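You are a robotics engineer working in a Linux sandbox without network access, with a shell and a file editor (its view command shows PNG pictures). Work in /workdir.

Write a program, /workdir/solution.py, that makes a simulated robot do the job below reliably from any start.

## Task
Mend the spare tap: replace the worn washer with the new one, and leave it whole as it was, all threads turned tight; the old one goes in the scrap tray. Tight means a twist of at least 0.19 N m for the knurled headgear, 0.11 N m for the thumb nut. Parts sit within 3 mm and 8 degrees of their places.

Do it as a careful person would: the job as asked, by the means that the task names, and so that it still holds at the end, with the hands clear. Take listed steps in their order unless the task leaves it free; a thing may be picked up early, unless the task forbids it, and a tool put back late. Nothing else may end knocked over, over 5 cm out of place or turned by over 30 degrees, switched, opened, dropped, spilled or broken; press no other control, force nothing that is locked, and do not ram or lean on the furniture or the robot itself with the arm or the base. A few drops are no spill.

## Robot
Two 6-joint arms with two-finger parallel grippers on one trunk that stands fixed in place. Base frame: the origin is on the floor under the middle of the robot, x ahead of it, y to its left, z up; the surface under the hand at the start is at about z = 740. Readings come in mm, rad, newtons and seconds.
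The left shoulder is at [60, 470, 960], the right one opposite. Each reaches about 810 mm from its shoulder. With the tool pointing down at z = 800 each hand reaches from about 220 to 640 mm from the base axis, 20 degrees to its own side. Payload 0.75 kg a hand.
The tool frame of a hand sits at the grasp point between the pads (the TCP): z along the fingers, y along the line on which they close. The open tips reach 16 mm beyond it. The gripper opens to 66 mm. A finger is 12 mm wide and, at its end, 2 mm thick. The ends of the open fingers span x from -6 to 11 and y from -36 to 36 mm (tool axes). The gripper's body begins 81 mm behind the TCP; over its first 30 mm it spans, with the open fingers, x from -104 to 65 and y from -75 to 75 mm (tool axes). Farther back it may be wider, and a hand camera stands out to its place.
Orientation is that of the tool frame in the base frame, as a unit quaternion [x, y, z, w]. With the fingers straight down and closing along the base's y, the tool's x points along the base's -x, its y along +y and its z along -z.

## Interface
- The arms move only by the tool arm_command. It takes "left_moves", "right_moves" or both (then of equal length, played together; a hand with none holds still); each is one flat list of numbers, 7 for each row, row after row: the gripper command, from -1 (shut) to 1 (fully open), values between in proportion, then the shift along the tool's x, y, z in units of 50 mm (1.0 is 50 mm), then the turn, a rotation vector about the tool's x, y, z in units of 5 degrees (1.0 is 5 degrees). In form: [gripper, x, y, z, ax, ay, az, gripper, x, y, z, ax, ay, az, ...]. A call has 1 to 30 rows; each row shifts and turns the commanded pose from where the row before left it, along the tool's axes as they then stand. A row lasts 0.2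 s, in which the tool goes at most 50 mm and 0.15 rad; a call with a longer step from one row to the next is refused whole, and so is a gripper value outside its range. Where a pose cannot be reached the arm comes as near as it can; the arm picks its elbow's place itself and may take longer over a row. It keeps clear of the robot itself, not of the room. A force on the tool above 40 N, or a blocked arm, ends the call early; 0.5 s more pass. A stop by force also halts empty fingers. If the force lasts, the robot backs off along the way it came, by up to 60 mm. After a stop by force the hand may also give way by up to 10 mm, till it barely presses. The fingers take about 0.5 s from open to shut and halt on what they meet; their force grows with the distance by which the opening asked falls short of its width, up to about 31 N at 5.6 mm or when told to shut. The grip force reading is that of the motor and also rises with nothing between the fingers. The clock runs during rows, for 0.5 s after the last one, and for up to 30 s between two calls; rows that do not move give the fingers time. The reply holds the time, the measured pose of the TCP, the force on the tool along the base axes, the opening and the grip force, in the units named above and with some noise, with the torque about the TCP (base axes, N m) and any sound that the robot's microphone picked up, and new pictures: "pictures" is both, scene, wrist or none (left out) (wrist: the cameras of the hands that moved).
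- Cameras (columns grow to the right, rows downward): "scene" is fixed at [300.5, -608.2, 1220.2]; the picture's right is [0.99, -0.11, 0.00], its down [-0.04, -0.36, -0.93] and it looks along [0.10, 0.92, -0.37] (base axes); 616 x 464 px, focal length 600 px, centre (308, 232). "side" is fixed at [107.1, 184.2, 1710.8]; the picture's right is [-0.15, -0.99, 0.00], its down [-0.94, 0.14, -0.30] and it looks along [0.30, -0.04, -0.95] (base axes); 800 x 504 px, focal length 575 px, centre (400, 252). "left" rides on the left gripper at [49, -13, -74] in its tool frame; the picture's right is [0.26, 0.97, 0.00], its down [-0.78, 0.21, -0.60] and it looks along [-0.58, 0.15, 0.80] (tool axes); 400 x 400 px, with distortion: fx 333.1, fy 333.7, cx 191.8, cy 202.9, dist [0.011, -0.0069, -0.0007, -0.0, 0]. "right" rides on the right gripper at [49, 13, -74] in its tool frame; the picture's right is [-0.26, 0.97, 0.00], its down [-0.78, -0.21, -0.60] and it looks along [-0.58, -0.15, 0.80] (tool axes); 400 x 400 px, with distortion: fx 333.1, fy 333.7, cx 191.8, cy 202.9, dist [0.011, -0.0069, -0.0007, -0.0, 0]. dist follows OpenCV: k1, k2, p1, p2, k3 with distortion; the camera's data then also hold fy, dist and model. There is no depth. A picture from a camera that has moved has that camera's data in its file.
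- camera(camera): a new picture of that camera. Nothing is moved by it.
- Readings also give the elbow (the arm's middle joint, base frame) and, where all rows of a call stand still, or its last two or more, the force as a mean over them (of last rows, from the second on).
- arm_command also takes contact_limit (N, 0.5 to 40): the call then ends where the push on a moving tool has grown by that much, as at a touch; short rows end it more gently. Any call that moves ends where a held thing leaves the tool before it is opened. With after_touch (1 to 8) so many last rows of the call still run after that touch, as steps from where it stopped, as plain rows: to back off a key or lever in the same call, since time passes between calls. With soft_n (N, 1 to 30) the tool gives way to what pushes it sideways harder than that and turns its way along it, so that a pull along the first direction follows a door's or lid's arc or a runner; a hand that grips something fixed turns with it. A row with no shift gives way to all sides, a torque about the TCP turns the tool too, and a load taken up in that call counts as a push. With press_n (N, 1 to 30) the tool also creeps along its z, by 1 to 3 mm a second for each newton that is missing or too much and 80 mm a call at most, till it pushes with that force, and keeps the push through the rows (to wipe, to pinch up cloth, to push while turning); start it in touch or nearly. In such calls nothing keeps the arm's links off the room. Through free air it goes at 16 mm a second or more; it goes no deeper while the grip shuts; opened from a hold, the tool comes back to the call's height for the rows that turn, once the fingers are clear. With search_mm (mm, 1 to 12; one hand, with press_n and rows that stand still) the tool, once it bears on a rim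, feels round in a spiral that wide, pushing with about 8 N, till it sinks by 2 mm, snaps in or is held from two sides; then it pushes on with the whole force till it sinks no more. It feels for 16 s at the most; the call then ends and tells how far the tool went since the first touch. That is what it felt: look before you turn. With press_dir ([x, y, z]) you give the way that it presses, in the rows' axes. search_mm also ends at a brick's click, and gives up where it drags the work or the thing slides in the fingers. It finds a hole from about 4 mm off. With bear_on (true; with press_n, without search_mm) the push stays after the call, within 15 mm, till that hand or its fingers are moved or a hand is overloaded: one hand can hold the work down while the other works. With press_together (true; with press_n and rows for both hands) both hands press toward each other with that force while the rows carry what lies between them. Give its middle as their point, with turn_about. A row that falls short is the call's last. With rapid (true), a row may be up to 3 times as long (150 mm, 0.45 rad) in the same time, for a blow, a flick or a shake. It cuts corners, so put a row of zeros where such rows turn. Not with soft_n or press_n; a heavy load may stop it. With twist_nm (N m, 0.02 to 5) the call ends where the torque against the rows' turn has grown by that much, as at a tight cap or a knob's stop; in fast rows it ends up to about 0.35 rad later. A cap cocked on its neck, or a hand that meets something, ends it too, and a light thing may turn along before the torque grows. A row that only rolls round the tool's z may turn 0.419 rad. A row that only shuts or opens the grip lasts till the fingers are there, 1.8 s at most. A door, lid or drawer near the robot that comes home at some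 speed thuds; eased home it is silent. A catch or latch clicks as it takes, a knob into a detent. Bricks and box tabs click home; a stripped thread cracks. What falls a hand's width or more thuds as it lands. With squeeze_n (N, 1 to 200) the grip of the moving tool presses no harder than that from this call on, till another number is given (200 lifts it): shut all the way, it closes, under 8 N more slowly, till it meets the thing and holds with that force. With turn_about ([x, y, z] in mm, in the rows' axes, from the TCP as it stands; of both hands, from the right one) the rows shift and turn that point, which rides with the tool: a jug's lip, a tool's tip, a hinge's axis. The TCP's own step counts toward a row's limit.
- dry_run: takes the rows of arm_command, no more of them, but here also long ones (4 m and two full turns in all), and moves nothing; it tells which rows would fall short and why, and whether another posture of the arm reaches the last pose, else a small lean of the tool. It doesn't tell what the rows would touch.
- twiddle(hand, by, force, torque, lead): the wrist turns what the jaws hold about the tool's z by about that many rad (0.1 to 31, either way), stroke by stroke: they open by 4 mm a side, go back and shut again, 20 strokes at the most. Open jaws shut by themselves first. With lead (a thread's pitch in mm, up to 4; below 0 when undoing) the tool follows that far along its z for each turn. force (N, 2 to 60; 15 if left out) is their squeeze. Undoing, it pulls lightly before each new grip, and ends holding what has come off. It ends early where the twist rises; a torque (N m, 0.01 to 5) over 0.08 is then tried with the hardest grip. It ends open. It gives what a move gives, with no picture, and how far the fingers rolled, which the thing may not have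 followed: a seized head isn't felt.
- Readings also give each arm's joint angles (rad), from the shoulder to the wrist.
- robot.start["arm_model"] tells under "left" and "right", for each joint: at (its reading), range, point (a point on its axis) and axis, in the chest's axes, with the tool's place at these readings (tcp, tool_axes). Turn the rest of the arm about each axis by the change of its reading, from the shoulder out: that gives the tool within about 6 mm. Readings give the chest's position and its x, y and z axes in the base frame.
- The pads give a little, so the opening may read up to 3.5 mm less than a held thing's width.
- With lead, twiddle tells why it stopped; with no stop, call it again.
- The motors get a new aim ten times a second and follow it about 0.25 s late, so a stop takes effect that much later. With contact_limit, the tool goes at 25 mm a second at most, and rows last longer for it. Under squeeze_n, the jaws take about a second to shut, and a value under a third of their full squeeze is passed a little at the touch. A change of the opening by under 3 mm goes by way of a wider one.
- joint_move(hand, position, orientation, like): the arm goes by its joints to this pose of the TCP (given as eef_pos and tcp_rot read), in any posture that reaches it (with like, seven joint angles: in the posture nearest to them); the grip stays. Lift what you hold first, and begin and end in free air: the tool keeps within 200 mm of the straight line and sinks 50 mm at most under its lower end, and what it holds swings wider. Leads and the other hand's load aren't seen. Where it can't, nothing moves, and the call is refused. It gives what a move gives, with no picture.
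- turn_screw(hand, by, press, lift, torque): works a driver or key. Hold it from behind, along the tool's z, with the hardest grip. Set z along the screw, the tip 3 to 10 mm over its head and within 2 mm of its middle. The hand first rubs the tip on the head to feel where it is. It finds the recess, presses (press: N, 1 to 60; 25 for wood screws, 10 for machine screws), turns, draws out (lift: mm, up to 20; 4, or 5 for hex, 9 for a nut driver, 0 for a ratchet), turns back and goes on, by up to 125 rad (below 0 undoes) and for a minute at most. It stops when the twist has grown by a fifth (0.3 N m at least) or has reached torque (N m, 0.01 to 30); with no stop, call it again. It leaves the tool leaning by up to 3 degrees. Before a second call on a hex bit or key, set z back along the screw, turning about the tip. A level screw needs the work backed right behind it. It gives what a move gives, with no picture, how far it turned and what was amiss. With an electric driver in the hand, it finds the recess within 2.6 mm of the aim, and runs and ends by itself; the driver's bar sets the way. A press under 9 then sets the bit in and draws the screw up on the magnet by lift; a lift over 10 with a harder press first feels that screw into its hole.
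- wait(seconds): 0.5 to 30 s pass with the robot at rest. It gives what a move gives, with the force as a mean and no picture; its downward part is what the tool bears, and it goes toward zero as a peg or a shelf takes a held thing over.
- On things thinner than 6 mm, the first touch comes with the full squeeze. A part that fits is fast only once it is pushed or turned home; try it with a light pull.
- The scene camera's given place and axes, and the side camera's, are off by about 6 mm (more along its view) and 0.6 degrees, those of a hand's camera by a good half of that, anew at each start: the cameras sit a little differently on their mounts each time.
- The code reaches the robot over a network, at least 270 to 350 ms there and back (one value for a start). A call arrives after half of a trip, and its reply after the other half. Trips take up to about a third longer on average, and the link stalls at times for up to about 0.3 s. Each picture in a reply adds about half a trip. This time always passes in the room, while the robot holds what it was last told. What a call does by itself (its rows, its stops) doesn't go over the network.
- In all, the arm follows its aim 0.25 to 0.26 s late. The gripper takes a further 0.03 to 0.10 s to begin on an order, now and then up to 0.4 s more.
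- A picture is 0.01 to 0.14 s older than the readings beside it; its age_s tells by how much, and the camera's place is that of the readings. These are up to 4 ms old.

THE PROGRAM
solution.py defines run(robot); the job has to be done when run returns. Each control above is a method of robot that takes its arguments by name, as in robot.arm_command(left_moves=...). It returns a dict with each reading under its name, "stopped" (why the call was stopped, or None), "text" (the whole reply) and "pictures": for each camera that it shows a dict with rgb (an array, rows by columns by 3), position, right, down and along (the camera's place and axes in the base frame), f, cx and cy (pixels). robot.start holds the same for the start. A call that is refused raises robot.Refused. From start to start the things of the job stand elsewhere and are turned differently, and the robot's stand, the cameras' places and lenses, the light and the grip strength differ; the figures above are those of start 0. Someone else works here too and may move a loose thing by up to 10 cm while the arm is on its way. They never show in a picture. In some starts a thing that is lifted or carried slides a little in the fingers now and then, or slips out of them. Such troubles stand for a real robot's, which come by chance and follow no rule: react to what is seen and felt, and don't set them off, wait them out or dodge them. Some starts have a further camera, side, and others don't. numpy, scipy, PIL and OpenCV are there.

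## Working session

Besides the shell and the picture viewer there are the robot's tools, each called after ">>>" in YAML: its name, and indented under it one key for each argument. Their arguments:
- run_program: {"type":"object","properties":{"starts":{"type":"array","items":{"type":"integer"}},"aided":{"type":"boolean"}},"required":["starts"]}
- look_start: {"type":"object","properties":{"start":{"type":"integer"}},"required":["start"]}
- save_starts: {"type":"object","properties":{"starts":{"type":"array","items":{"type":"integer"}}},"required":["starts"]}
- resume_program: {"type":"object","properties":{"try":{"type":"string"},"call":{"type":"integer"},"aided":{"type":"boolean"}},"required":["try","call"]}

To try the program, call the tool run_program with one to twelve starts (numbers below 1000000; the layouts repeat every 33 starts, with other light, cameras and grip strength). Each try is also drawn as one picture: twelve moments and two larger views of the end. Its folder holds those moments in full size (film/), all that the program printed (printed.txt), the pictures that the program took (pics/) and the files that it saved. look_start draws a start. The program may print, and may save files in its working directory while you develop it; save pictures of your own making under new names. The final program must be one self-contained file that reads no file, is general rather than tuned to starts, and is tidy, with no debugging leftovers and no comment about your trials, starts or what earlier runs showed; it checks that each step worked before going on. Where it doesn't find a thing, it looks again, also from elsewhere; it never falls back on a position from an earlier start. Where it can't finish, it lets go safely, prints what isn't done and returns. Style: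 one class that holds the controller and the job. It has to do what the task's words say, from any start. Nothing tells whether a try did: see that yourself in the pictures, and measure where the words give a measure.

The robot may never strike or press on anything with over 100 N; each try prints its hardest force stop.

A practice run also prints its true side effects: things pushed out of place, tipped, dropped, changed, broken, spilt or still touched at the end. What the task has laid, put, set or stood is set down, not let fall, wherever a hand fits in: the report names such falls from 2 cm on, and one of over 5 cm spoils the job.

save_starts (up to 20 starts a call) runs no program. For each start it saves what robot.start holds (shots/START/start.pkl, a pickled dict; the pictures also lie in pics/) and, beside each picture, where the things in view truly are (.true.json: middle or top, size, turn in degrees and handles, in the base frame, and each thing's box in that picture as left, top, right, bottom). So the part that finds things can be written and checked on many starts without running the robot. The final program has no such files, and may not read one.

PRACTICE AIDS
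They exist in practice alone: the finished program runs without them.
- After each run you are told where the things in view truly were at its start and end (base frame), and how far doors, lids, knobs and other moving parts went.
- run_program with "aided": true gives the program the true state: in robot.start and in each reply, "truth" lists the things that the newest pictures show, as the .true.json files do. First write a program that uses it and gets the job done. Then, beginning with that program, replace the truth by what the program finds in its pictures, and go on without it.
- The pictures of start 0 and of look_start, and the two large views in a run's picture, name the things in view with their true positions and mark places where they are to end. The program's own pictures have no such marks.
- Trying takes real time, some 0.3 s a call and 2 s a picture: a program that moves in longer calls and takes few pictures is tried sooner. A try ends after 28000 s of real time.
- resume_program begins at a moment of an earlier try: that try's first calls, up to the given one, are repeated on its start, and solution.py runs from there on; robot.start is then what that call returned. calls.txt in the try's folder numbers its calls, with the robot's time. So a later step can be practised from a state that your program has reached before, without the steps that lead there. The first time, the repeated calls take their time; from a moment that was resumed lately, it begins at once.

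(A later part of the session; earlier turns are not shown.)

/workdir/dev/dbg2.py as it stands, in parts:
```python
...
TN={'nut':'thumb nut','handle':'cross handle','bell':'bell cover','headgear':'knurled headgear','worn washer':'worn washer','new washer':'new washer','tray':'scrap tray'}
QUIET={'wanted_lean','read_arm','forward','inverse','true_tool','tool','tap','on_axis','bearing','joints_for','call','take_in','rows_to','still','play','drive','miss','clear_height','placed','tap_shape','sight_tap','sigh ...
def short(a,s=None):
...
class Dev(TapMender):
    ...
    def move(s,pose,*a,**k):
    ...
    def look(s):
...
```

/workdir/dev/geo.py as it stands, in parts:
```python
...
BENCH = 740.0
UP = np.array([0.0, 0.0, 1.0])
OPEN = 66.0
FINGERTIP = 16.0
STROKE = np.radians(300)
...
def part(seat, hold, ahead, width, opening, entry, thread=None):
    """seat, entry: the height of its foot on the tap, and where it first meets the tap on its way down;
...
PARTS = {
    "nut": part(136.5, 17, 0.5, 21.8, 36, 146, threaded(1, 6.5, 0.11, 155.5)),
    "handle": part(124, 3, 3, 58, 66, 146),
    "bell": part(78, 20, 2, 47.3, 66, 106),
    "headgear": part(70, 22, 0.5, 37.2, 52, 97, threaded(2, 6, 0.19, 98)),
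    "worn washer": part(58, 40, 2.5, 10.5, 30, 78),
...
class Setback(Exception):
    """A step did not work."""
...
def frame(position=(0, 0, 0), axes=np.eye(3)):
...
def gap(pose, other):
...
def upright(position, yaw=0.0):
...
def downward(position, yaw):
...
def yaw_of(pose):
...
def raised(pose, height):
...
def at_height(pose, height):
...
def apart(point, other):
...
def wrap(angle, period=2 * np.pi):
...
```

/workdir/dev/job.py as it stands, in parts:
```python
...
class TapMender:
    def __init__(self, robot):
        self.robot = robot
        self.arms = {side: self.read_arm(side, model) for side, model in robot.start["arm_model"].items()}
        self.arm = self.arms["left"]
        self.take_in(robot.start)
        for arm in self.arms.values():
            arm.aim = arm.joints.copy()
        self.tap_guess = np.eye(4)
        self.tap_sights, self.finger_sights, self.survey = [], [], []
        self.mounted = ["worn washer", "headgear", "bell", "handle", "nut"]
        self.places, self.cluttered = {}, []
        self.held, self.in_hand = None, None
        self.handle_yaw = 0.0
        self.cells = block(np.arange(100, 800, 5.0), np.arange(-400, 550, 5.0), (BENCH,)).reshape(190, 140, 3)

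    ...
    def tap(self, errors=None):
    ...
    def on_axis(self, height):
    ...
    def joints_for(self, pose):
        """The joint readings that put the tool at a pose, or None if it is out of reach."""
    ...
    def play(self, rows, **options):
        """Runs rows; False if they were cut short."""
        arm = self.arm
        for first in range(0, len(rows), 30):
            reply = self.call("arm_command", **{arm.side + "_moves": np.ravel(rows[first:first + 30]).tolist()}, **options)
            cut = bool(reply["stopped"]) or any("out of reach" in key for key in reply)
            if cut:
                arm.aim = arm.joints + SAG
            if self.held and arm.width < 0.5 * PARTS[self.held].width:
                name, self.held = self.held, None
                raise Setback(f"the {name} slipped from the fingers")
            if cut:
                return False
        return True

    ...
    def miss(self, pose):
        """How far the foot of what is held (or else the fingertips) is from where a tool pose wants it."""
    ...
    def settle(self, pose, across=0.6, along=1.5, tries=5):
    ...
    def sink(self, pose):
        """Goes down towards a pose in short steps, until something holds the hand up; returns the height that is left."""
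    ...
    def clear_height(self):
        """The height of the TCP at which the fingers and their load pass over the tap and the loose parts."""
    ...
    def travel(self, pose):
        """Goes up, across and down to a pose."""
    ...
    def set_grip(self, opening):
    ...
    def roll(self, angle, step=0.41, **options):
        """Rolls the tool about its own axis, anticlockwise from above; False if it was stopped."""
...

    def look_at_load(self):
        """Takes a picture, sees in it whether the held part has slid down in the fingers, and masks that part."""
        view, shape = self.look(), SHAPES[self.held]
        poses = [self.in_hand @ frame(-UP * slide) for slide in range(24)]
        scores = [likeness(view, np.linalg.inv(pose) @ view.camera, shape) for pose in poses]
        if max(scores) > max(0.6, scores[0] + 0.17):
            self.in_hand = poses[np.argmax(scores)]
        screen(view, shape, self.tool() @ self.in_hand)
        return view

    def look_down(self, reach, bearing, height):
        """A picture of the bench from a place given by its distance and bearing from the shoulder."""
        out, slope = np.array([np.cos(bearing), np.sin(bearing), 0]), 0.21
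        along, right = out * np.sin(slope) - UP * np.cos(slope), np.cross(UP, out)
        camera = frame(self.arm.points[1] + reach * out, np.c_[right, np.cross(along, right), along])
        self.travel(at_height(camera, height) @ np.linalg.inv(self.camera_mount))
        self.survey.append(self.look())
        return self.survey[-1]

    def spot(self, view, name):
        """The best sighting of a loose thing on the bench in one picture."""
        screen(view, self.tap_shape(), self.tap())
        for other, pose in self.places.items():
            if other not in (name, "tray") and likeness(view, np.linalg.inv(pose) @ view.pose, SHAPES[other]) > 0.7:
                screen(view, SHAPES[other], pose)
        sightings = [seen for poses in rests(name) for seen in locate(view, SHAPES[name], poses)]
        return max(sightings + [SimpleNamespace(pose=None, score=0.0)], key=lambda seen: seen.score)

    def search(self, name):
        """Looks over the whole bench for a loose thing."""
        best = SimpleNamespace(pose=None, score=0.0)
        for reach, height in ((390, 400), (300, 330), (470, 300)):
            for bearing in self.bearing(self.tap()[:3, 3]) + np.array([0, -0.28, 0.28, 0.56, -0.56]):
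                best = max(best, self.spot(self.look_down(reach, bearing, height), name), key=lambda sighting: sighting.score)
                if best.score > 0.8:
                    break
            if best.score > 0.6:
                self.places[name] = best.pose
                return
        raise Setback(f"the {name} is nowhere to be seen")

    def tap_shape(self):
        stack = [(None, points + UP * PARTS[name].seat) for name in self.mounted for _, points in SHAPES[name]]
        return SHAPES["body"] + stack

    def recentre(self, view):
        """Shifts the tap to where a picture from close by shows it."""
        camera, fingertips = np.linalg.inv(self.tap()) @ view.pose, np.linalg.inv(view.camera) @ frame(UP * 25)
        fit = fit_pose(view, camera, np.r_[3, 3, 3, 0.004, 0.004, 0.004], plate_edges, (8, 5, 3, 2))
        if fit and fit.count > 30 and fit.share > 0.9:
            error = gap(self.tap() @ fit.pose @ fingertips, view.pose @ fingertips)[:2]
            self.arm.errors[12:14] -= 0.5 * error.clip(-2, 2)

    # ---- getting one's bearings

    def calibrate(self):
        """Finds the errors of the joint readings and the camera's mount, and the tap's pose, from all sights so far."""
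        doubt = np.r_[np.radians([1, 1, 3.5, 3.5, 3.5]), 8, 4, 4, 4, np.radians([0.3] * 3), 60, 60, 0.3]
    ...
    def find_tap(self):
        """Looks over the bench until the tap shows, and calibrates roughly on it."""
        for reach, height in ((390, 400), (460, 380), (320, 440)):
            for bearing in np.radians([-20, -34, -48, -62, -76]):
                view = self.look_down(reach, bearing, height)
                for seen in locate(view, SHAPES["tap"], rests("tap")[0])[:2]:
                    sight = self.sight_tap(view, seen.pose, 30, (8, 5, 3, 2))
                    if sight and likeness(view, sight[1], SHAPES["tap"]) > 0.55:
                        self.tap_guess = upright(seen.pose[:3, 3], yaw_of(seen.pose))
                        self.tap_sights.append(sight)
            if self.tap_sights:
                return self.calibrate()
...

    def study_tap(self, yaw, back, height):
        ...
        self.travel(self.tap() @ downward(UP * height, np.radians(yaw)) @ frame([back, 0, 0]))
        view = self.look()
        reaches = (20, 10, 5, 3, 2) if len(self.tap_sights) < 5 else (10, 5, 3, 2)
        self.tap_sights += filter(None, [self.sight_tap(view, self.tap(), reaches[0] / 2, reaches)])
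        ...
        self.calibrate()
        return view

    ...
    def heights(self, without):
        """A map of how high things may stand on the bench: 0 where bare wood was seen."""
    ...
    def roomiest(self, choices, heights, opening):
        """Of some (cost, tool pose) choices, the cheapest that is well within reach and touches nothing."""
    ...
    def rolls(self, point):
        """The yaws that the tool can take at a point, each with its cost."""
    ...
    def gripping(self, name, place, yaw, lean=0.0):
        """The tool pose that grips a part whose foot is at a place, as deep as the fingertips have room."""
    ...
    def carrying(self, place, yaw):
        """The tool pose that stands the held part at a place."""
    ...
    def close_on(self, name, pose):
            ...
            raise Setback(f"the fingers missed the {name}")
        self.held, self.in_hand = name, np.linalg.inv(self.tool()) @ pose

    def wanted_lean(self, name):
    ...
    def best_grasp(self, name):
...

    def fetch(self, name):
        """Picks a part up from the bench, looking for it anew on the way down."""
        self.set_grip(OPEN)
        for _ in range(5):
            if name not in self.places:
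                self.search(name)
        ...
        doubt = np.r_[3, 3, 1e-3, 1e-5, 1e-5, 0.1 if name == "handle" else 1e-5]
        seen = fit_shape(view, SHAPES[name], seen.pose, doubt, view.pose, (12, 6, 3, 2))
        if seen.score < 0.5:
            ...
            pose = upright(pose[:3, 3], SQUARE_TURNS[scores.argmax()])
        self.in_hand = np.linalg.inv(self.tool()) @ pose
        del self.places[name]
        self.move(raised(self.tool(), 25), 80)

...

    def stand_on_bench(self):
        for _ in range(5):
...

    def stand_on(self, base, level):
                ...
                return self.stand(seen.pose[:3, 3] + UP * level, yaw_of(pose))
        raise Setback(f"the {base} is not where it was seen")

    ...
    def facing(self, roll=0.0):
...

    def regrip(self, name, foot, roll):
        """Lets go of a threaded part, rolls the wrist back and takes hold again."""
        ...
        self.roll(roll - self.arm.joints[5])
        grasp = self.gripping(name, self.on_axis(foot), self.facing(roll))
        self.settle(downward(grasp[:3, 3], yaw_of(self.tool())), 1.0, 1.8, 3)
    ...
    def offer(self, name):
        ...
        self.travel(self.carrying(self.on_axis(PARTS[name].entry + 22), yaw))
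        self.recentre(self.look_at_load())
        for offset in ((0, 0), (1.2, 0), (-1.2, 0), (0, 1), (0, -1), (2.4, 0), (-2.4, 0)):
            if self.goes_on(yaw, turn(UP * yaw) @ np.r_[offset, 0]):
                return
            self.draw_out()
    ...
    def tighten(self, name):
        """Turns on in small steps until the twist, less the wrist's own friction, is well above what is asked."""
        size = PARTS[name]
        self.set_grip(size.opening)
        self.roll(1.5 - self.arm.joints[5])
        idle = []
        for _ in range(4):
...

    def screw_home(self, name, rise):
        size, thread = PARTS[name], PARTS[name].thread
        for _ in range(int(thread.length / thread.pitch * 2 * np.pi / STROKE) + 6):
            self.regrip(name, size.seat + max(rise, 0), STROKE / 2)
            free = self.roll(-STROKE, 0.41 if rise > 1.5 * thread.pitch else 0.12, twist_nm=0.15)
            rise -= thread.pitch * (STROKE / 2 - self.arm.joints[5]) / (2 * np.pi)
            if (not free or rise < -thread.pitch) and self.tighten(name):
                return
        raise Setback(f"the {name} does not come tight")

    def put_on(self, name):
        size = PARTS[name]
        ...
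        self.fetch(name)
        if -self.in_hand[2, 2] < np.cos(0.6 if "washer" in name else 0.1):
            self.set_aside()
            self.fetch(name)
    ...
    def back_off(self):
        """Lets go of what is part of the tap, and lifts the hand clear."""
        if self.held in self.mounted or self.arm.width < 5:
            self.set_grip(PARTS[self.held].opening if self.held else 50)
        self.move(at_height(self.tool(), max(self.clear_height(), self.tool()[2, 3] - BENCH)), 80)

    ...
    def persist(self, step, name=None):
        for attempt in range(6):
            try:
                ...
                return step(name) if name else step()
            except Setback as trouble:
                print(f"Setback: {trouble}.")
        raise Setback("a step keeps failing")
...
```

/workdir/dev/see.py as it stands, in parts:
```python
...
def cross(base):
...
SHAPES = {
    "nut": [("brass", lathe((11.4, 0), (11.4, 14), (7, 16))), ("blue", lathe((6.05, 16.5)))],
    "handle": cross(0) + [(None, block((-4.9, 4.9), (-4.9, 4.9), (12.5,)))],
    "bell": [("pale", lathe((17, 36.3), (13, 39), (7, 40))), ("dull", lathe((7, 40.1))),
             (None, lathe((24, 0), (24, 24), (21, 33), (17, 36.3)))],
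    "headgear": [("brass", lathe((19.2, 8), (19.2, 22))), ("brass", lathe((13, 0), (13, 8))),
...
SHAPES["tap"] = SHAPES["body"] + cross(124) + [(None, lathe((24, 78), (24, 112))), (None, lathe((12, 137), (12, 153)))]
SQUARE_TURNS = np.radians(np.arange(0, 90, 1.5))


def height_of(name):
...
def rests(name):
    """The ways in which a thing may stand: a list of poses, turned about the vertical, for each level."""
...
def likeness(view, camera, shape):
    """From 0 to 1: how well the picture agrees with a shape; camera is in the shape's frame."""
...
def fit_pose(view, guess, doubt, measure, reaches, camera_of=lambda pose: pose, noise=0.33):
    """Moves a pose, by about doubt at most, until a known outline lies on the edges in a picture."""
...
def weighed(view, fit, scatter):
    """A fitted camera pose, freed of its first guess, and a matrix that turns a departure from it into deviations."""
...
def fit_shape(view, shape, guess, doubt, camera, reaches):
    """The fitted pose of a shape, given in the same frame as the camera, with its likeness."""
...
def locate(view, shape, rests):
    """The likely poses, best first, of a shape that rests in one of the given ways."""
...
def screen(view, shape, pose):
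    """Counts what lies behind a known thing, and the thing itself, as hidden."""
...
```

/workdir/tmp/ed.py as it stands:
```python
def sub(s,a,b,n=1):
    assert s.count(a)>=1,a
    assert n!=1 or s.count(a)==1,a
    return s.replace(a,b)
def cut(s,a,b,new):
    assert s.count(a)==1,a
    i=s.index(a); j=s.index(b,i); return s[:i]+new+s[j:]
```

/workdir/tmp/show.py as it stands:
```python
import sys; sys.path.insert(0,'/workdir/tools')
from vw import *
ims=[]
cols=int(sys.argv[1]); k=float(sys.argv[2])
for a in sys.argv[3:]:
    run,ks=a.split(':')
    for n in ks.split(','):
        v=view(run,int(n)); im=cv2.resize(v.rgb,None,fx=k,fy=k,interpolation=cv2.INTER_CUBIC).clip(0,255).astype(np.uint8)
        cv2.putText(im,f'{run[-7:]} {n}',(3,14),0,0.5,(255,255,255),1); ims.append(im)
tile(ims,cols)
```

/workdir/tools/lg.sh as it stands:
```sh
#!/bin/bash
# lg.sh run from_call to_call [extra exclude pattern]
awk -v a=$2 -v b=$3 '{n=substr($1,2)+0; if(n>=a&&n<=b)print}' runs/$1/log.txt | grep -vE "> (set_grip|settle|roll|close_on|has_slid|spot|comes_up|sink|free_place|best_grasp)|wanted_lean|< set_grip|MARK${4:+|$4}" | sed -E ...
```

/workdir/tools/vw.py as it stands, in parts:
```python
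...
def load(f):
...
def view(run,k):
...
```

View /workdir/tmp/a.png

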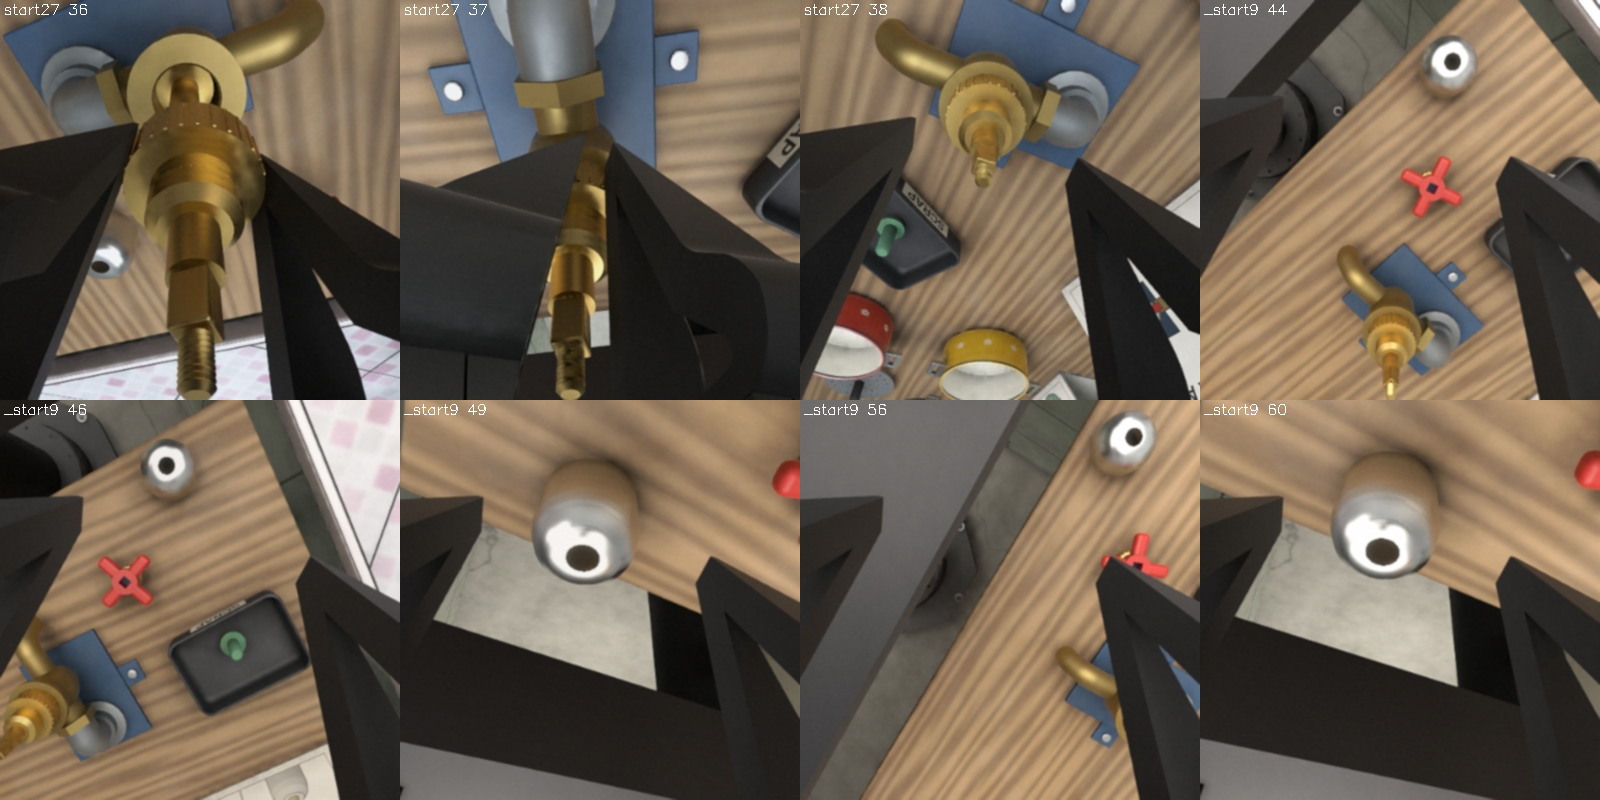

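```bash
cd /workdir && python - <<'E'
import re,glob
for d in sorted(glob.glob('runs/03[789]_*')):
    L=open(d+'/log.txt').read().split('\n'); out=[]; on=False; tight=False; pend=None
    for l in L:
        if '> screw_home' in l: out.append('|'+l.split()[-2][:4]); on=True
        if '> inspect' in l: on=False
        if not on: continue
        if '> tighten' in l: tight=True; n=0; T=[]
        if '< tighten' in l: tight=False; out.append('T'+l.split('tighten')[1].strip()[:1]+str(T[1:]).replace(' ','').replace('0.','.'))
        if '> roll -5.24' in l: pend=l.split()[-2]
        if '< roll' in l:
            p=[float(x) for x in re.search(r'<\[([^\]]*)\]',l).group(1).split()]; j=float(re.search(r'j5 (\S+)',l).group(1)); mz=float(re.search(r'Mz (\S+)',l).group(1))
            if tight: T.append(mz)
            elif pend:
                if pend=='0.12' : out.append(f"{'f' if 'True' in l else 'STOP'}({j:.1f},{mz:.2f},d{(p[0]**2+p[1]**2)**.5:.0f})")
                pend=None
    print(d[5:],' '.join(out).replace(' |','\n        |'))
E
```

```text
037_start13 
037_start14 |head f(-2.6,0.10,d1) STOP(-2.0,-0.33,d1) TT[.05,.08,.05,.07,.07,.36,.58,.69]
        |nut STOP(1.2,-0.24,d1) TT[.08,.08,.1,.05,.06,.31,.36]
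037_start18 |head f(-2.6,0.17,d1) STOP(-2.0,-0.46,d0) TT[.04,.08,.14,.09,.08,.32,.46,.66]
        |nut STOP(1.3,-0.30,d1) TT[.1,.12,.09,.12,.11,.36,.34]
037_start7 |head f(-2.6,0.13,d1) STOP(-1.4,-0.22,d1) TT[.1,.09,.12,.13,.14,.39,.3,.26,.52,.69]
        |nut STOP(0.7,-0.28,d3) TT[.08,.13,.11,.07,.14,.31,.26,.28,.3]
038_start13 |head f(-2.6,0.15,d0) STOP(-1.4,-0.45,d0) TT[.08,.09,.08,.07,.13,.27,.33,.51,.7]
        |nut STOP(1.2,-0.27,d0) TT[.07,.09,.1,.1,.06,.28,.3]
038_start19 |head f(-2.6,0.09,d1) STOP(-1.4,-0.25,d1) TT[.1,.14,.11,.06,.12,.44,.34,.21,.47,.72]
        |nut STOP(0.6,-0.31,d1) TT[.05,.1,.04,.12,.08,.25,.26,.39,.36]
038_start20 |head f(-2.6,0.10,d1) STOP(-1.8,-0.38,d4) TT[.08,.05,.05,.09,.04,.37,.3,.35,.5,.64]
        |nut STOP(1.0,-0.29,d0) TT[.1,.07,.07,.1,.1,.28,.23,.27,.2,.24,.28,.35]
038_start21 |head f(-2.6,0.10,d0) STOP(-1.7,-0.40,d1) TT[.11,.1,.12,.1,.1,.44,.43]
        |nut STOP(1.2,-0.25,d1) TT[.09,.09,.07,.08,.11,.3,.37]
038_start22 |head f(-2.6,0.12,d2) STOP(-1.4,-0.31,d1) TT[.15,.1,.04,.09,.15,.56,.5]
        |nut STOP(1.2,-0.31,d1) TT[.1,.05,.1,.07,.1,.31,.3]
038_start23 |head f(-2.6,0.17,d0) STOP(-1.4,-0.24,d1) TT[.15,.12,.08,.16,.11,.49,.46]
        |nut STOP(0.9,-0.22,d0) TT[.12,.12,.15,.1,.08,.34,.34]
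038_start24 |head f(-2.6,0.14,d1) STOP(-1.4,-0.23,d2) TT[.07,.1,.08,.11,.04,.46,.43]
        |nut STOP(1.1,-0.26,d0) TT[.08,.12,.07,.03,.07,.27,.35]
038_start25 |head f(-2.6,0.13,d1) STOP(-1.5,-0.34,d1) TT[.05,.03,.11,.06,.08,.45,.49]
        |nut STOP(0.8,-0.18,d0) TT[.06,.13,.06,.06,.12,.32,.34]
038_start26 |head f(-2.6,0.16,d1) STOP(-1.5,-0.16,d0) TT[.11,.11,.05,.07,.09,.64,.62]
        |nut STOP(1.1,-0.24,d1) TT[.13,.1,.08,.12,.09,.26,.29,.33]
038_start27 
039_start10 
039_start2 |head f(-2.6,0.14,d1) STOP(-0.6,-0.32,d1) TT[.11,.08,.03,.08,.06,.36,.39,.5]
        |nut STOP(1.2,-0.28,d0) TT[.07,.02,.09,.12,.05,.37,.36]
039_start27 |head f(-2.6,0.17,d1)
        |head f(2.6,-0.07,d1) f(-2.6,0.15,d0) STOP(-1.8,-0.22,d1) TT[.12,.12,.12,.15,.1,.43,.37,.26,.43,.57,.59]
        |nut STOP(1.2,-0.28,d1) TT[.1,.11,.08,.14,.07,.36,.35]
039_start28 |head
039_start29 |head f(-2.6,0.13,d0) STOP(-1.6,-0.11,d0) TT[.13,.07,.01,.09,.13,.19,.45,.68]
        |nut STOP(0.9,-0.22,d0) TT[.13,.03,.1,.09,.06,.37,.36]
039_start3 |head f(-2.6,0.15,d1) STOP(-1.6,-0.43,d1) TT[.04,.06,.08,.05,.1,.17,.47,.59]
        |nut STOP(1.2,-0.28,d2) TT[.06,.07,.1,.11,.06,.26,.36,.3]
039_start30 |head f(-2.6,0.17,d0) STOP(-1.7,-0.27,d1) TT[.09,.08,.09,.12,.11,.43,.36,.26,.59,.68]
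        |nut STOP(0.2,-0.24,d1) TT[.1,.08,.07,.11,.07,.39,.35]
039_start31 |head f(-2.6,0.18,d0) STOP(-1.5,-0.44,d0) TT[.12,.12,.09,.04,.04,.42,.67]
        |nut STOP(1.2,-0.28,d1) TT[.06,.06,.14,.06,.09,.35,.32]
039_start32 |head f(-2.6,0.18,d1) STOP(-0.9,-0.30,d0) TT[.11,.12,.11,.07,.14,.31,.4,.41,.41]
        |nut STOP(1.2,-0.27,d0) TT[.15,.12,.08,.08,.1,.22,.33,.33]
039_start4 |head f(-2.6,0.14,d1) STOP(-0.9,-0.21,d1) TT[.05,.1,.08,.1,.06,.35,.44,.48]
        |nut STOP(1.2,-0.26,d1) TT[.08,.12,.1,.05,.11,.34,.35]
039_start8 |head f(-2.6,0.15,d1) STOP(-0.9,-0.38,d1) TT[.09,.06,.05,.04,.11,.31,.37,.51]
        |nut STOP(1.1,-0.27,d0) TT[.13,.09,.07,.11,.07,.23,.33,.4]
039_start9 |head f(-2.6,0.08,d2) STOP(-1.5,-0.28,d1) TT[.1,.04,.06,.12,.09,.55,.48]
        |nut STOP(1.2,-0.29,d1) TT[.06,.07,.08,.07,.11,.29,.3]
```

```bash
cd /workdir && python tools/slid.py runs/039_start28; python tmp/show.py 5 0.8 039_start31:2,3,4,5,6 039_start28:26,40,50,59,62; tools/lg.sh 039_start31 13 30 'move|trim'
```

```text
('bell', False) 2/14(0.40,0.11)
('handle', False) 0/1(0.87,0.00)
('headgear', False) 1/-2(0.75,0.01)
('headgear', True) 26/23(0.60,0.28)
('new washer', True) 1/-2(0.36,0.02)
('nut', False) 0/2(0.91,0.10)
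('worn washer', False) 3/4(0.97,0.06) 3/5(0.96,0.06) 4/4(0.96,0.04) 10/6(0.93,0.06) 6/7(0.95,0.08) 6/6(0.92,0.04) 6/6(0.93,0.04) 6/6(0.93,0.05) 11/6(0.94,0.06) 6/6(0.91,0.03) 5/6(0.92,0.04) 5/6(0.92,0.04) 11/6(0.93,0.05) 6/6(0.92,0.04) 10/7(0.95,0.08) 10/7(0.95,0.08) 6/7(0.93,0.06) 14/9(0.92,0.12) 10/9(0.92,0.09) 14/10(0.92,0.10) 10/8(0.90,0.07) 15/10(0.92,0.09) 9/9(0.91,0.08) 15/9(0.91,0.10) 10/10(0.91,0.09) 14/10(0.93,0.14) 14/10(0.93,0.13) 9/9(0.91,0.08) 17/11(0.83,0.05) 13/11(0.83,0.05) 13/12(0.84,0.06) 13/10(0.80,0.04) 16/12(0.84,0.07) 13/11(0.84,0.06) 13/11(0.83,0.05) 13/12(0.83,0.05) 13/12(0.84,0.06) 17/12(0.84,0.07) -4/1(0.92,0.01)
13 > get_bearings
15 look 7 
15 > find_tap
17 look 8 
19 look 9 
21 look 10 
23 look 11 
25 look 12 
25 < find_tap 0.29 rms 0.29 2 0 [0.28 0.11 2.74 1.71 -0.24] [0.48 -0.55 0.14 -0.44] [0.02 0.01 0.] tap [326.23 92.54] -0.6
25 > study_tap -20 40 250
27 look 13 
27 < study_tap view13 rms 0.43 3 1 [0.23 -0.07 2.65 1.67 -0.51] [3.46 -2.46 -1.34 3.24] [0.11 0.28 -0.08] tap [324.61 91.75] -0.7
27 > study_tap 0 30 215
29 look 14 
29 < study_tap view14 rms 0.51 4 2 [0.27 -0.29 2.65 1.85 -0.6] [2.66 -2.21 -1.21 3.26] [0.09 0.31 -0.11] tap [324.63 91.96] -0.8
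29 > study_tap 0 90 185
```

View /workdir/tmp/a.png

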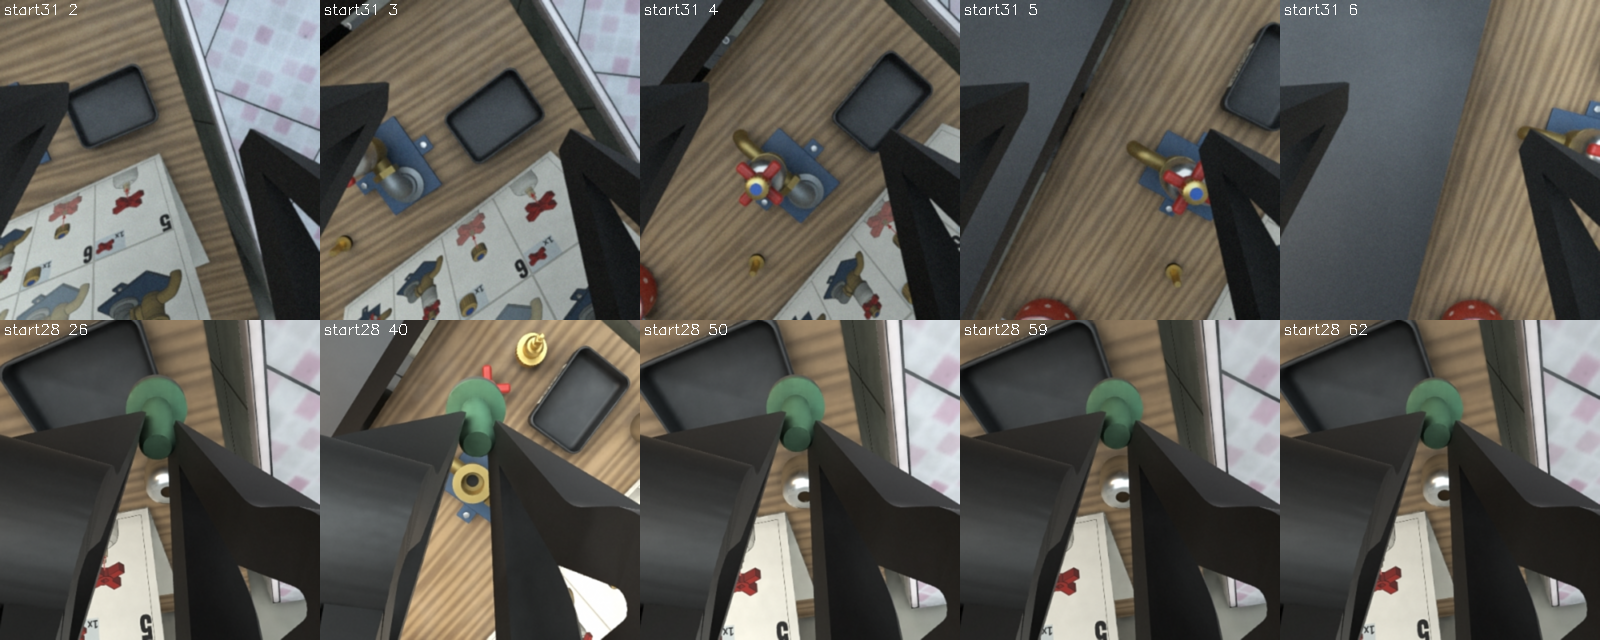

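```bash
cd /workdir && cat > tmp/t1.py <<'E'
import sys; sys.path.insert(0,'/workdir/tools')
from vw import *
from see import *
import job
for run in sys.argv[1:]:
  run=run.split('/')[-1]; out=[]
  for k in range(2,7):
    v=view(run,k)
    for seen in locate(v,SHAPES['tap'],rests('tap')[0])[:2]:
        fit=fit_pose(v,np.linalg.inv(seen.pose)@v.pose,30*np.r_[1,1,1,.004,.004,.004],plate_edges,(8,5,3,2))
        if fit and fit.count>25:
            p,_=weighed(v,fit,np.r_[0.3,0.3,0.3,np.radians([0.06]*3)])
            out.append(f'{k}:{seen.score:.2f} n{fit.count} s{fit.share:.2f} l{likeness(v,p,SHAPES["tap"]):.2f}')
        elif seen.score>0.4: out.append(f'{k}:{seen.score:.2f} nofit')
  print(run,' | '.join(out))
E
python tmp/t1.py runs/039* runs/038*
```

```text
039_start10 3:0.68 n130 s0.99 l0.76 | 4:0.60 n119 s0.98 l0.80
039_start2 4:0.35 n132 s1.00 l0.78
039_start27 4:0.65 n139 s1.00 l0.80 | 5:0.65 n143 s1.00 l0.81 | 6:0.47 n60 s1.00 l0.45
039_start28 3:0.00 n99 s1.00 l0.00 | 4:0.83 n142 s1.00 l0.81 | 5:0.84 n124 s1.00 l0.83
039_start29 3:0.00 n114 s1.00 l0.00 | 4:0.73 n141 s0.99 l0.76 | 5:0.71 n115 s1.00 l0.76
039_start3 3:0.00 n90 s1.00 l0.00 | 4:0.66 n137 s1.00 l0.77 | 5:0.65 n136 s1.00 l0.80 | 6:0.41 n61 s1.00 l0.47
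039_start30 3:0.70 n118 s0.98 l0.76 | 4:0.64 n127 s1.00 l0.82
039_start31 3:0.00 n54 s0.98 l0.00 | 4:0.59 n109 s0.84 l0.32
039_start32 4:0.71 n142 s1.00 l0.78 | 5:0.67 n144 s1.00 l0.80
039_start4 3:0.74 n137 s1.00 l0.77 | 4:0.71 n161 s1.00 l0.80 | 5:0.62 n101 s1.00 l0.68 | 6:0.00 n65 s1.00 l0.00
039_start8 4:0.55 n136 s0.99 l0.73 | 5:0.55 n143 s1.00 l0.77
039_start9 3:0.64 n135 s1.00 l0.79 | 4:0.65 n143 s0.99 l0.79
038_start13 2:0.00 n81 s1.00 l0.00 | 3:0.68 n125 s1.00 l0.79 | 4:0.70 n130 s1.00 l0.84
038_start19 3:0.00 n109 s1.00 l0.00 | 4:0.76 n130 s0.98 l0.76 | 5:0.75 n122 s0.99 l0.77
038_start20 4:0.72 n141 s1.00 l0.75 | 5:0.74 n119 s1.00 l0.80
038_start21 3:0.69 n127 s1.00 l0.72 | 4:0.79 n116 s0.96 l0.83
038_start22 3:0.66 n134 s1.00 l0.72 | 4:0.66 n149 s0.99 l0.79 | 6:0.00 n28 s1.00 l0.00
038_start23 3:0.52 n103 s1.00 l0.62 | 4:0.30 n164 s1.00 l0.79 | 5:0.32 n140 s1.00 l0.81 | 6:0.18 n119 s1.00 l0.21
038_start24 3:0.00 n99 s1.00 l0.00 | 4:0.78 n138 s0.99 l0.79 | 5:0.68 n109 s0.99 l0.70
038_start25 3:0.00 n104 s1.00 l0.00 | 4:0.71 n136 s0.99 l0.73
038_start26 2:0.17 n87 s1.00 l0.25 | 3:0.70 n152 s1.00 l0.76 | 4:0.65 n164 s1.00 l0.77 | 5:0.72 n118 s1.00 l0.81 | 6:0.00 n81 s1.00 l0.00
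038_start27 4:0.65 n142 s1.00 l0.80 | 5:0.66 n140 s1.00 l0.81 | 6:0.48 n61 s1.00 l0.55
```

```bash
cd /workdir && python - <<'E'
import cv2,glob,json,numpy as np
R=[]
for s in range(33):
    f=glob.glob(f'shots/{s}/pics/000_scene.true.json') or glob.glob(f'shots/{s}/**/*scene*.true.json',recursive=True)
    T=json.load(open(f[0])); T=T if isinstance(T,list) else T.get('things',T)
    d={t['name']:t for t in T}
    R.append(f"{s}:tap{np.round(d['bell cover']['centre'][:2]).astype(int)} tray{np.round(d['scrap tray']['centre'][:2]).astype(int) if 'scrap tray' in d else ''} side={bool(glob.glob(f'shots/{s}/pics/000_side.png'))}")
print(' | '.join(R))
ims=[cv2.imread(f'shots/{s}/pics/000_scene.png') for s in (10,28,9,27)]
cv2.imwrite('tmp/a.png',np.vstack([np.hstack(ims[:2]),np.hstack(ims[2:])]))
E
```

```text
0:tap[436 100] tray[491 265] side=True | 1:tap[336 100] tray[391 265] side=True | 2:tap[336 100] tray[391 265] side=True | 3:tap[336 100] tray[391 265] side=True | 4:tap[386 150] tray[441 315] side=True | 5:tap[336 100] tray[391 265] side=True | 6:tap[436 100] tray[491 265] side=True | 7:tap[336 100] tray[391 265] side=True | 8:tap[336 100] tray[391 265] side=True | 9:tap[386 150] tray[441 315] side=True | 10:tap[386 100] tray[441 265] side=True | 11:tap[336 100] tray[391 265] side=True | 12:tap[436 100] tray[491 265] side=True | 13:tap[436 100] tray[491 265] side=True | 14:tap[436 100] tray[491 265] side=True | 15:tap[336 100] tray[391 265] side=True | 16:tap[336 100] tray[391 265] side=True | 17:tap[336 100] tray[391 265] side=True | 18:tap[336 100] tray[391 265] side=True | 19:tap[336 100] tray[391 265] side=True | 20:tap[336 100] tray[391 265] side=True | 21:tap[386 100] tray[441 265] side=True | 22:tap[386 150] tray[441 315] side=True | 23:tap[336 150] tray[391 315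] side=True | 24:tap[336 100] tray[391 265] side=True | 25:tap[336 100] tray[391 265] side=True | 26:tap[336 200] tray[391 365] side=True | 27:tap[336 100] tray[306 -60] side=True | 28:tap[336 100] tray[391 265] side=True | 29:tap[336 100] tray[391 265] side=True | 30:tap[436 100] tray[491 265] side=True | 31:tap[336 100] tray[391 265] side=True | 32:tap[336 100] tray[391 265] side=True
```

View /workdir/tmp/a.png

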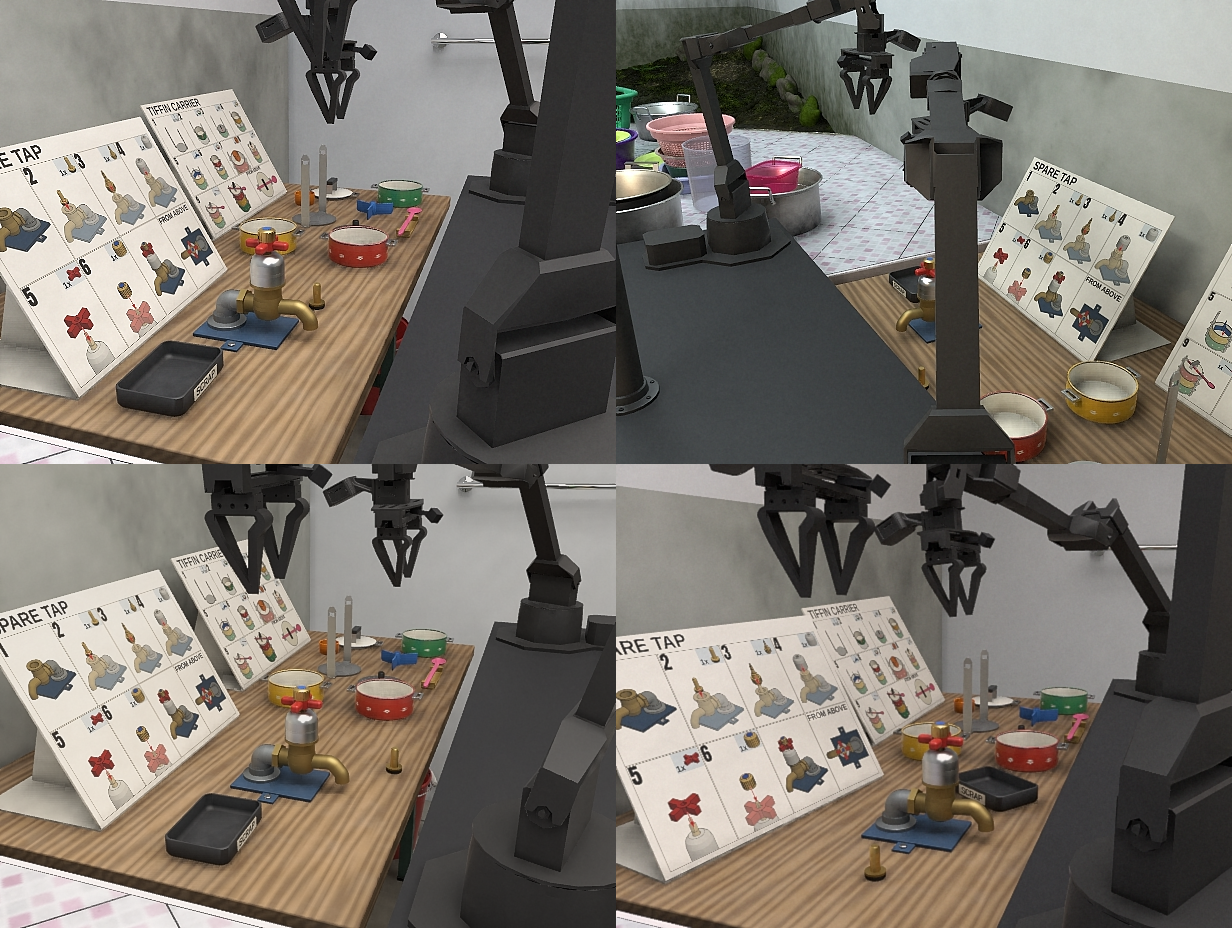

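```bash
cd /workdir && cp dev/job.py tmp/job_039.py && cat > tmp/e1.py <<'E'
import sys; sys.path.insert(0,'tmp')
from ed import *
s=open('dev/job.py').read()
s=sub(s,"self.held, self.in_hand = None, None\n","self.held, self.in_hand, self.held_width = None, None, 0.0\n")
s=cut(s,"            if self.held and arm.width < 0.5 * PARTS","            if cut:\n                return False",'''            if self.held and arm.width < self.held_width - 4:
                name, self.held, self.held_width = self.held, self.held if arm.width > 3 else None, arm.width
                raise Setback(f"the {name} slipped in the fingers")
''')
s=cut(s,"    def look_at_load(self):","    def spot(self",'''    def look_at_load(self):
        """Takes a picture, sees in it whether the held part has slid down in the fingers, and masks that part."""
        view, shape = self.look(), SHAPES[self.held]
        narrowed = self.held_width < PARTS[self.held].width - 4
        poses = [self.in_hand @ frame(-UP * slide) for slide in range(70 if narrowed else 24)]
        scores = [likeness(view, np.linalg.inv(pose) @ view.camera, shape) for pose in poses]
        if max(scores) > max(0.45 if narrowed else 0.6, scores[0] + 0.17):
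            self.in_hand = poses[np.argmax(scores)]
        screen(view, shape, self.tool() @ self.in_hand)
        return view

    def holds_well(self):
        """True if the held part is upright enough to be fitted, and has not slid far towards the fingertips."""
        size = PARTS[self.held]
        upright_enough = -self.in_hand[2, 2] > np.cos(0.6 if "washer" in self.held else 0.1)
        return upright_enough and self.held_width > size.width - 4 and self.in_hand[2, 3] < size.hold + 9

    def sweep(self, reach, height, bearings):
        """Pictures of the bench from places given by their distance and bearing from the shoulder."""
        for bearing in bearings:
            out, slope = np.array([np.cos(bearing), np.sin(bearing), 0]), 0.21
            along, right = out * np.sin(slope) - UP * np.cos(slope), np.cross(UP, out)
            camera = frame(self.arm.points[1] + reach * out, np.c_[right, np.cross(along, right), along])
            pose = at_height(camera, height) @ np.linalg.inv(self.camera_mount)
            if self.joints_for(pose) is not None:
                self.travel(pose)
                self.survey.append(self.look_at_load() if self.held else self.look())
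                yield self.survey[-1]

''')
s=cut(s,"        sightings = [seen for poses in rests(name)","    def tap_shape",'''        sightings = [seen for poses in rests(name) for seen in locate(view, SHAPES[name], poses)]
        if name in self.places:
            doubt = np.r_[5, 5, 1e-3, 1e-5, 1e-5, 0.1 if name in ("tray", "handle") else 1e-5]
            sightings.append(fit_shape(view, SHAPES[name], self.places[name], doubt, view.pose, (10, 6, 3, 2)))
        return max(sightings + [NOTHING], key=lambda seen: seen.score)

    def search(self, name):
        """Looks over the whole bench for a loose thing."""
        best, bearings = NOTHING, self.bearing(self.tap()[:3, 3]) + np.array([0, 0.28, -0.28, -0.56, 0.56])
        self.places.pop(name, None)
        for reach, height in ((390, 400), (300, 330), (470, 300)):
            for view in self.sweep(reach, height, bearings):
                best = max(best, self.spot(view, name), key=lambda sighting: sighting.score)
                if best.score > 0.75:
                    break
            if best.score > 0.6:
                self.places[name] = best.pose
                return
        raise Setback(f"the {name} is nowhere to be seen")

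    def stayed(self, name, view):
        """Brings the place of a loose thing up to date from a picture; True if it is about where it was."""
        seen = self.spot(view, name)
        change = gap(seen.pose, self.places[name])
        near = abs(change[:3]).max() < 10 and (name != "handle" or abs(wrap(change[5], np.pi / 2)) < 0.3)
        if seen.score < (0.45 if near else 0.6):
            self.search(name)
            return False
        self.places[name] = seen.pose
        return near

''')
s=sub(s,'''        for reach, height in ((390, 400), (460, 380), (320, 440)):
            for bearing in np.radians([-20, -34, -48, -62, -76]):
                view = self.look_down(reach, bearing, height)
''','''        for reach, height in ((390, 400), (430, 350), (320, 420), (480, 300)):
            for view in self.sweep(reach, height, np.radians([-20, -34, -48, -62, -76])):
''')
s=sub(s,"        self.held, self.in_hand = name, np.linalg.inv(self.tool()) @ pose\n","        self.held, self.in_hand, self.held_width = name, np.linalg.inv(self.tool()) @ pose, self.arm.width\n")
s=cut(s,"    def fetch(self, name):","        view = self.look()\n        doubt = np.r_[3, 3, 1e-3",'''    def approach(self, name):
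        """Opens the hand over a loose part, looking for it anew on the way; returns the grasp in the part's frame."""
        self.set_grip(OPEN)
        if name not in self.places:
            self.search(name)
        for _ in range(5):
            expected, grasp = self.places[name], self.best_grasp(name)
            self.travel(grasp @ frame([15, 0, -65]))
            if self.stayed(name, self.look()):
                change = wrap(yaw_of(self.places[name]) - yaw_of(expected), np.pi / 2) if name == "handle" else 0
                self.places[name] = upright(self.places[name][:3, 3], yaw_of(expected) + change)
                return np.linalg.inv(expected) @ grasp
        raise Setback(f"the {name} is not where it was seen")

    def fetch(self, name):
        """Picks a loose part up; puts it back if it slides in the fingers as it is lifted."""
        relative = self.approach(name)
        self.set_grip(PARTS[name].opening)
        self.settle(raised(self.places[name] @ relative, height_of(name) + FINGERTIP + 6 - PARTS[name].hold), 1.5, 3, 3)
        self.move(self.places[name] @ relative, 80)
''')
s=sub(s,"seen = fit_shape(view, SHAPES[name], seen.pose, doubt, view.pose, (12, 6, 3, 2))","seen = fit_shape(view, SHAPES[name], self.places[name], doubt, view.pose, (12, 6, 3, 2))")
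s=cut(s,"        self.in_hand = np.linalg.inv(self.tool()) @ pose\n        del self.places","    def stand_on_bench",'''        self.in_hand = gripped = np.linalg.inv(self.tool()) @ pose
        with suppress(Setback):
            self.move(raised(self.tool(), 25), 80)
        if self.held:
            self.look_at_load()
            if self.held_width > PARTS[name].width - 4 and self.in_hand[2, 3] < gripped[2, 3] + 7:
                del self.places[name]
                return
            self.let_down(pose[:3, 3], yaw_of(self.tool()))
        raise Setback(f"the {name} slipped in the fingers")

    def let_down(self, place, yaw):
        """Lowers the held part until it stands at a place just below it, and lets go of it."""
        name, pose = self.held, self.carrying(place, yaw)
        if self.miss(pose)[2] < -12:
            self.move(raised(pose, 9), 60, free=False)
        if self.sink(raised(pose, -2)) > 20:
            raise Setback(f"something is in the way of the {name}")
        standing = self.tool() @ self.in_hand
        self.places[name] = upright(np.r_[standing[:2, 3], place[2]], yaw_of(standing))
        self.set_grip(PARTS[name].opening)
        self.move(raised(self.tool(), 30), 80)

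    def stand(self, place, yaw):
        self.travel(self.carrying(place + UP * 35, yaw))
        self.let_down(place, yaw)

    def look_past(self, pose, wide=False):
        """A picture, past the held part, of the place where a tool pose would stand it."""
        offsets = ([30, -135, -220], [70, 95, -240]) if wide else ([45, -80, -140], [45, 50, -140])
        asides = [pose @ frame(offset) for offset in offsets]
        asides = [at_height(aside, max(self.clear_height(), 270 if wide else 170)) for aside in asides]
        self.travel(min(asides, key=lambda aside: (self.joints_for(aside) is None, apart(aside[:3, 3], self.arm.points[1]))))
        view = self.look_at_load()
        screen(view, self.tap_shape(), self.tap())
        return view

''')
s=cut(s,"        for _ in range(5):\n            expected = self.places[base][:3, 3]","        raise Setback(f\"the {base} is not where",'''        if base not in self.places:
            self.search(base)
        for _ in range(5):
            place = self.places[base][:3, 3] + UP * level
            choices = [(cost, self.carrying(place, yaw)) for cost, yaw in self.rolls(place)]
            pose = self.roomiest(choices, self.heights(base), PARTS[self.held].opening)[1]
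            if self.stayed(base, self.look_past(pose, wide=base == "tray")):
                return self.stand(self.places[base][:3, 3] + UP * level, yaw_of(pose))
''')
s=cut(s,"    def regrip(self","        grasp = self.gripping(name, self.on_axis(foot), self.facing(roll))",'''    def roll_back(self, name, roll):
        """Lets go of a threaded part and rolls the wrist to an angle, with the fingers around it."""
        self.set_grip(PARTS[name].opening)
        tool = self.tool()
        if apart(tool[:3, 3], self.on_axis(0)) > 4.5:
            self.settle(downward(self.on_axis(tool[2, 3] - BENCH), yaw_of(tool)), 2, 3, 3)
        self.roll(roll - self.arm.joints[5])

    def regrip(self, name, foot, roll):
        self.roll_back(name, roll)
''')
s=sub(s,'''        self.set_grip(size.opening)
        self.roll(1.5 - self.arm.joints[5])
''','''        self.roll_back(name, 1.5)
''')
s=cut(s,"    def screw_home","        raise Setback(f\"the {name} does not come tight",'''    def screw_home(self, name, rise):
        """Long quick strokes at first; towards the end slow ones, each short enough for one call with its twist stop."""
        size, thread = PARTS[name], PARTS[name].thread
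        for _ in range(int(thread.length / thread.pitch * 2 * np.pi / STROKE) + 10):
            stroke, step = (STROKE, 0.41) if rise > 1.5 * thread.pitch else (3.4, 0.12)
            self.regrip(name, size.seat + max(rise, 0), stroke / 2)
            free = self.roll(-stroke, step, twist_nm=0.15) and apart(self.tool()[:3, 3], self.on_axis(0)) < 5
            rise -= thread.pitch * (stroke / 2 - self.arm.joints[5]) / (2 * np.pi)
            if (not free or rise < -thread.pitch) and self.tighten(name):
                return
''')
s=sub(s,'''        if -self.in_hand[2, 2] < np.cos(0.6 if "washer" in name else 0.1):
''','''        if not self.holds_well():
''')
s=sub(s,'''        self.recentre(self.look_at_load())
''','''        self.recentre(self.look_at_load())
        if not self.holds_well():
            raise Setback(f"the {name} sits badly in the fingers")
''')
s=sub(s,'''        if self.held in self.mounted or self.arm.width < 5:
            self.set_grip(PARTS[self.held].opening if self.held else 50)
''','''        if self.held and self.held not in self.mounted:
            self.look_at_load()
        elif self.arm.grip == -1:
            self.set_grip(PARTS[self.held].opening if self.held else 50)
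''')
open('dev/job.py','w').write(s)
s=open('dev/see.py').read()
if 'NOTHING' not in s:
    s=sub(s,"SQUARE_TURNS = np.radians(np.arange(0, 90, 1.5))\n","SQUARE_TURNS = np.radians(np.arange(0, 90, 1.5))\nNOTHING = SimpleNamespace(pose=np.eye(4), score=0.0)\n")
    open('dev/see.py','w').write(s)
E
python tmp/e1.py && grep -n "look_down\|self.places\[\"tray\"\]" dev/*.py | grep -v core; sed -i "s/'look_down',/'sweep','holds_well',/" dev/dbg2.py
```

```text
dev/dbg2.py:6:QUIET={'wanted_lean','read_arm','forward','inverse','true_tool','tool','tap','on_axis','bearing','joints_for','call','take_in','rows_to','still','play','drive','miss','clear_height','placed','tap_shape','sight_tap','sight_fingers','look_down','calibrate','heights','roomiest','rolls','gripping','carrying','facing','persist','look','move','trim','travel'}
dev/job.py:481:        far = apart(self.places["tray"][:3, 3], self.arm.points[1]) if name == "worn washer" else 0
dev/job.py:600:        tray = draw(view, np.linalg.inv(self.places["tray"]) @ view.pose, SHAPES["tray"])[0] >= 0
```

```bash
cd /workdir && cat > tmp/e2.py <<'E'
import sys; sys.path.insert(0,'tmp')
from ed import *
s=open('dev/job.py').read()
s=sub(s,'''        far = apart(self.places["tray"][:3, 3], self.arm.points[1]) if name == "worn washer" else 0
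''','''        far = apart(self.places.get("tray", self.tap())[:3, 3], self.arm.points[1]) if name == "worn washer" else 0
''')
s=sub(s,"for attempt in range(6):","for attempt in range(8):")
s=sub(s,'''            except Setback as trouble:
                print(f"Setback: {trouble}.")''','''            except (Setback, np.linalg.LinAlgError) as trouble:
                print(f"Setback: {trouble}.")''')
open('dev/job.py','w').write(s)
E
python tmp/e2.py && cat > tmp/t2.py <<'E'
import sys,pickle; sys.path[:0]=['/workdir/dev','/workdir/tools']
from vw import *
from job import *
class R: 
    start=pickle.load(open('/workdir/shots/1/start.pkl','rb')); Refused=Exception
m=TapMender(R); v=view('039_start2',2); m.camera_mount=v.mount
m.travel=lambda p:None; m.look=lambda:1
for reach,height in ((390, 400), (430, 350), (320, 420), (480, 300),(300,330),(470,300)):
    print(reach,height,len(list(m.sweep(reach,height,np.radians([-20,-34,-48,-62,-76])))))
E
python tmp/t2.py; cat solution.py
```

```text
390 400 5
430 350 5
320 420 5
480 300 0
300 330 5
470 300 5
import sys; sys.path.insert(0,'/workdir/dev')
from dbg2 import run
```

```bash
cd /workdir && sed -i 's/((390, 400), (430, 350), (320, 420), (480, 300))/((390, 400), (430, 350), (320, 420), (465, 300))/' dev/job.py
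```

```text
(no output)
```

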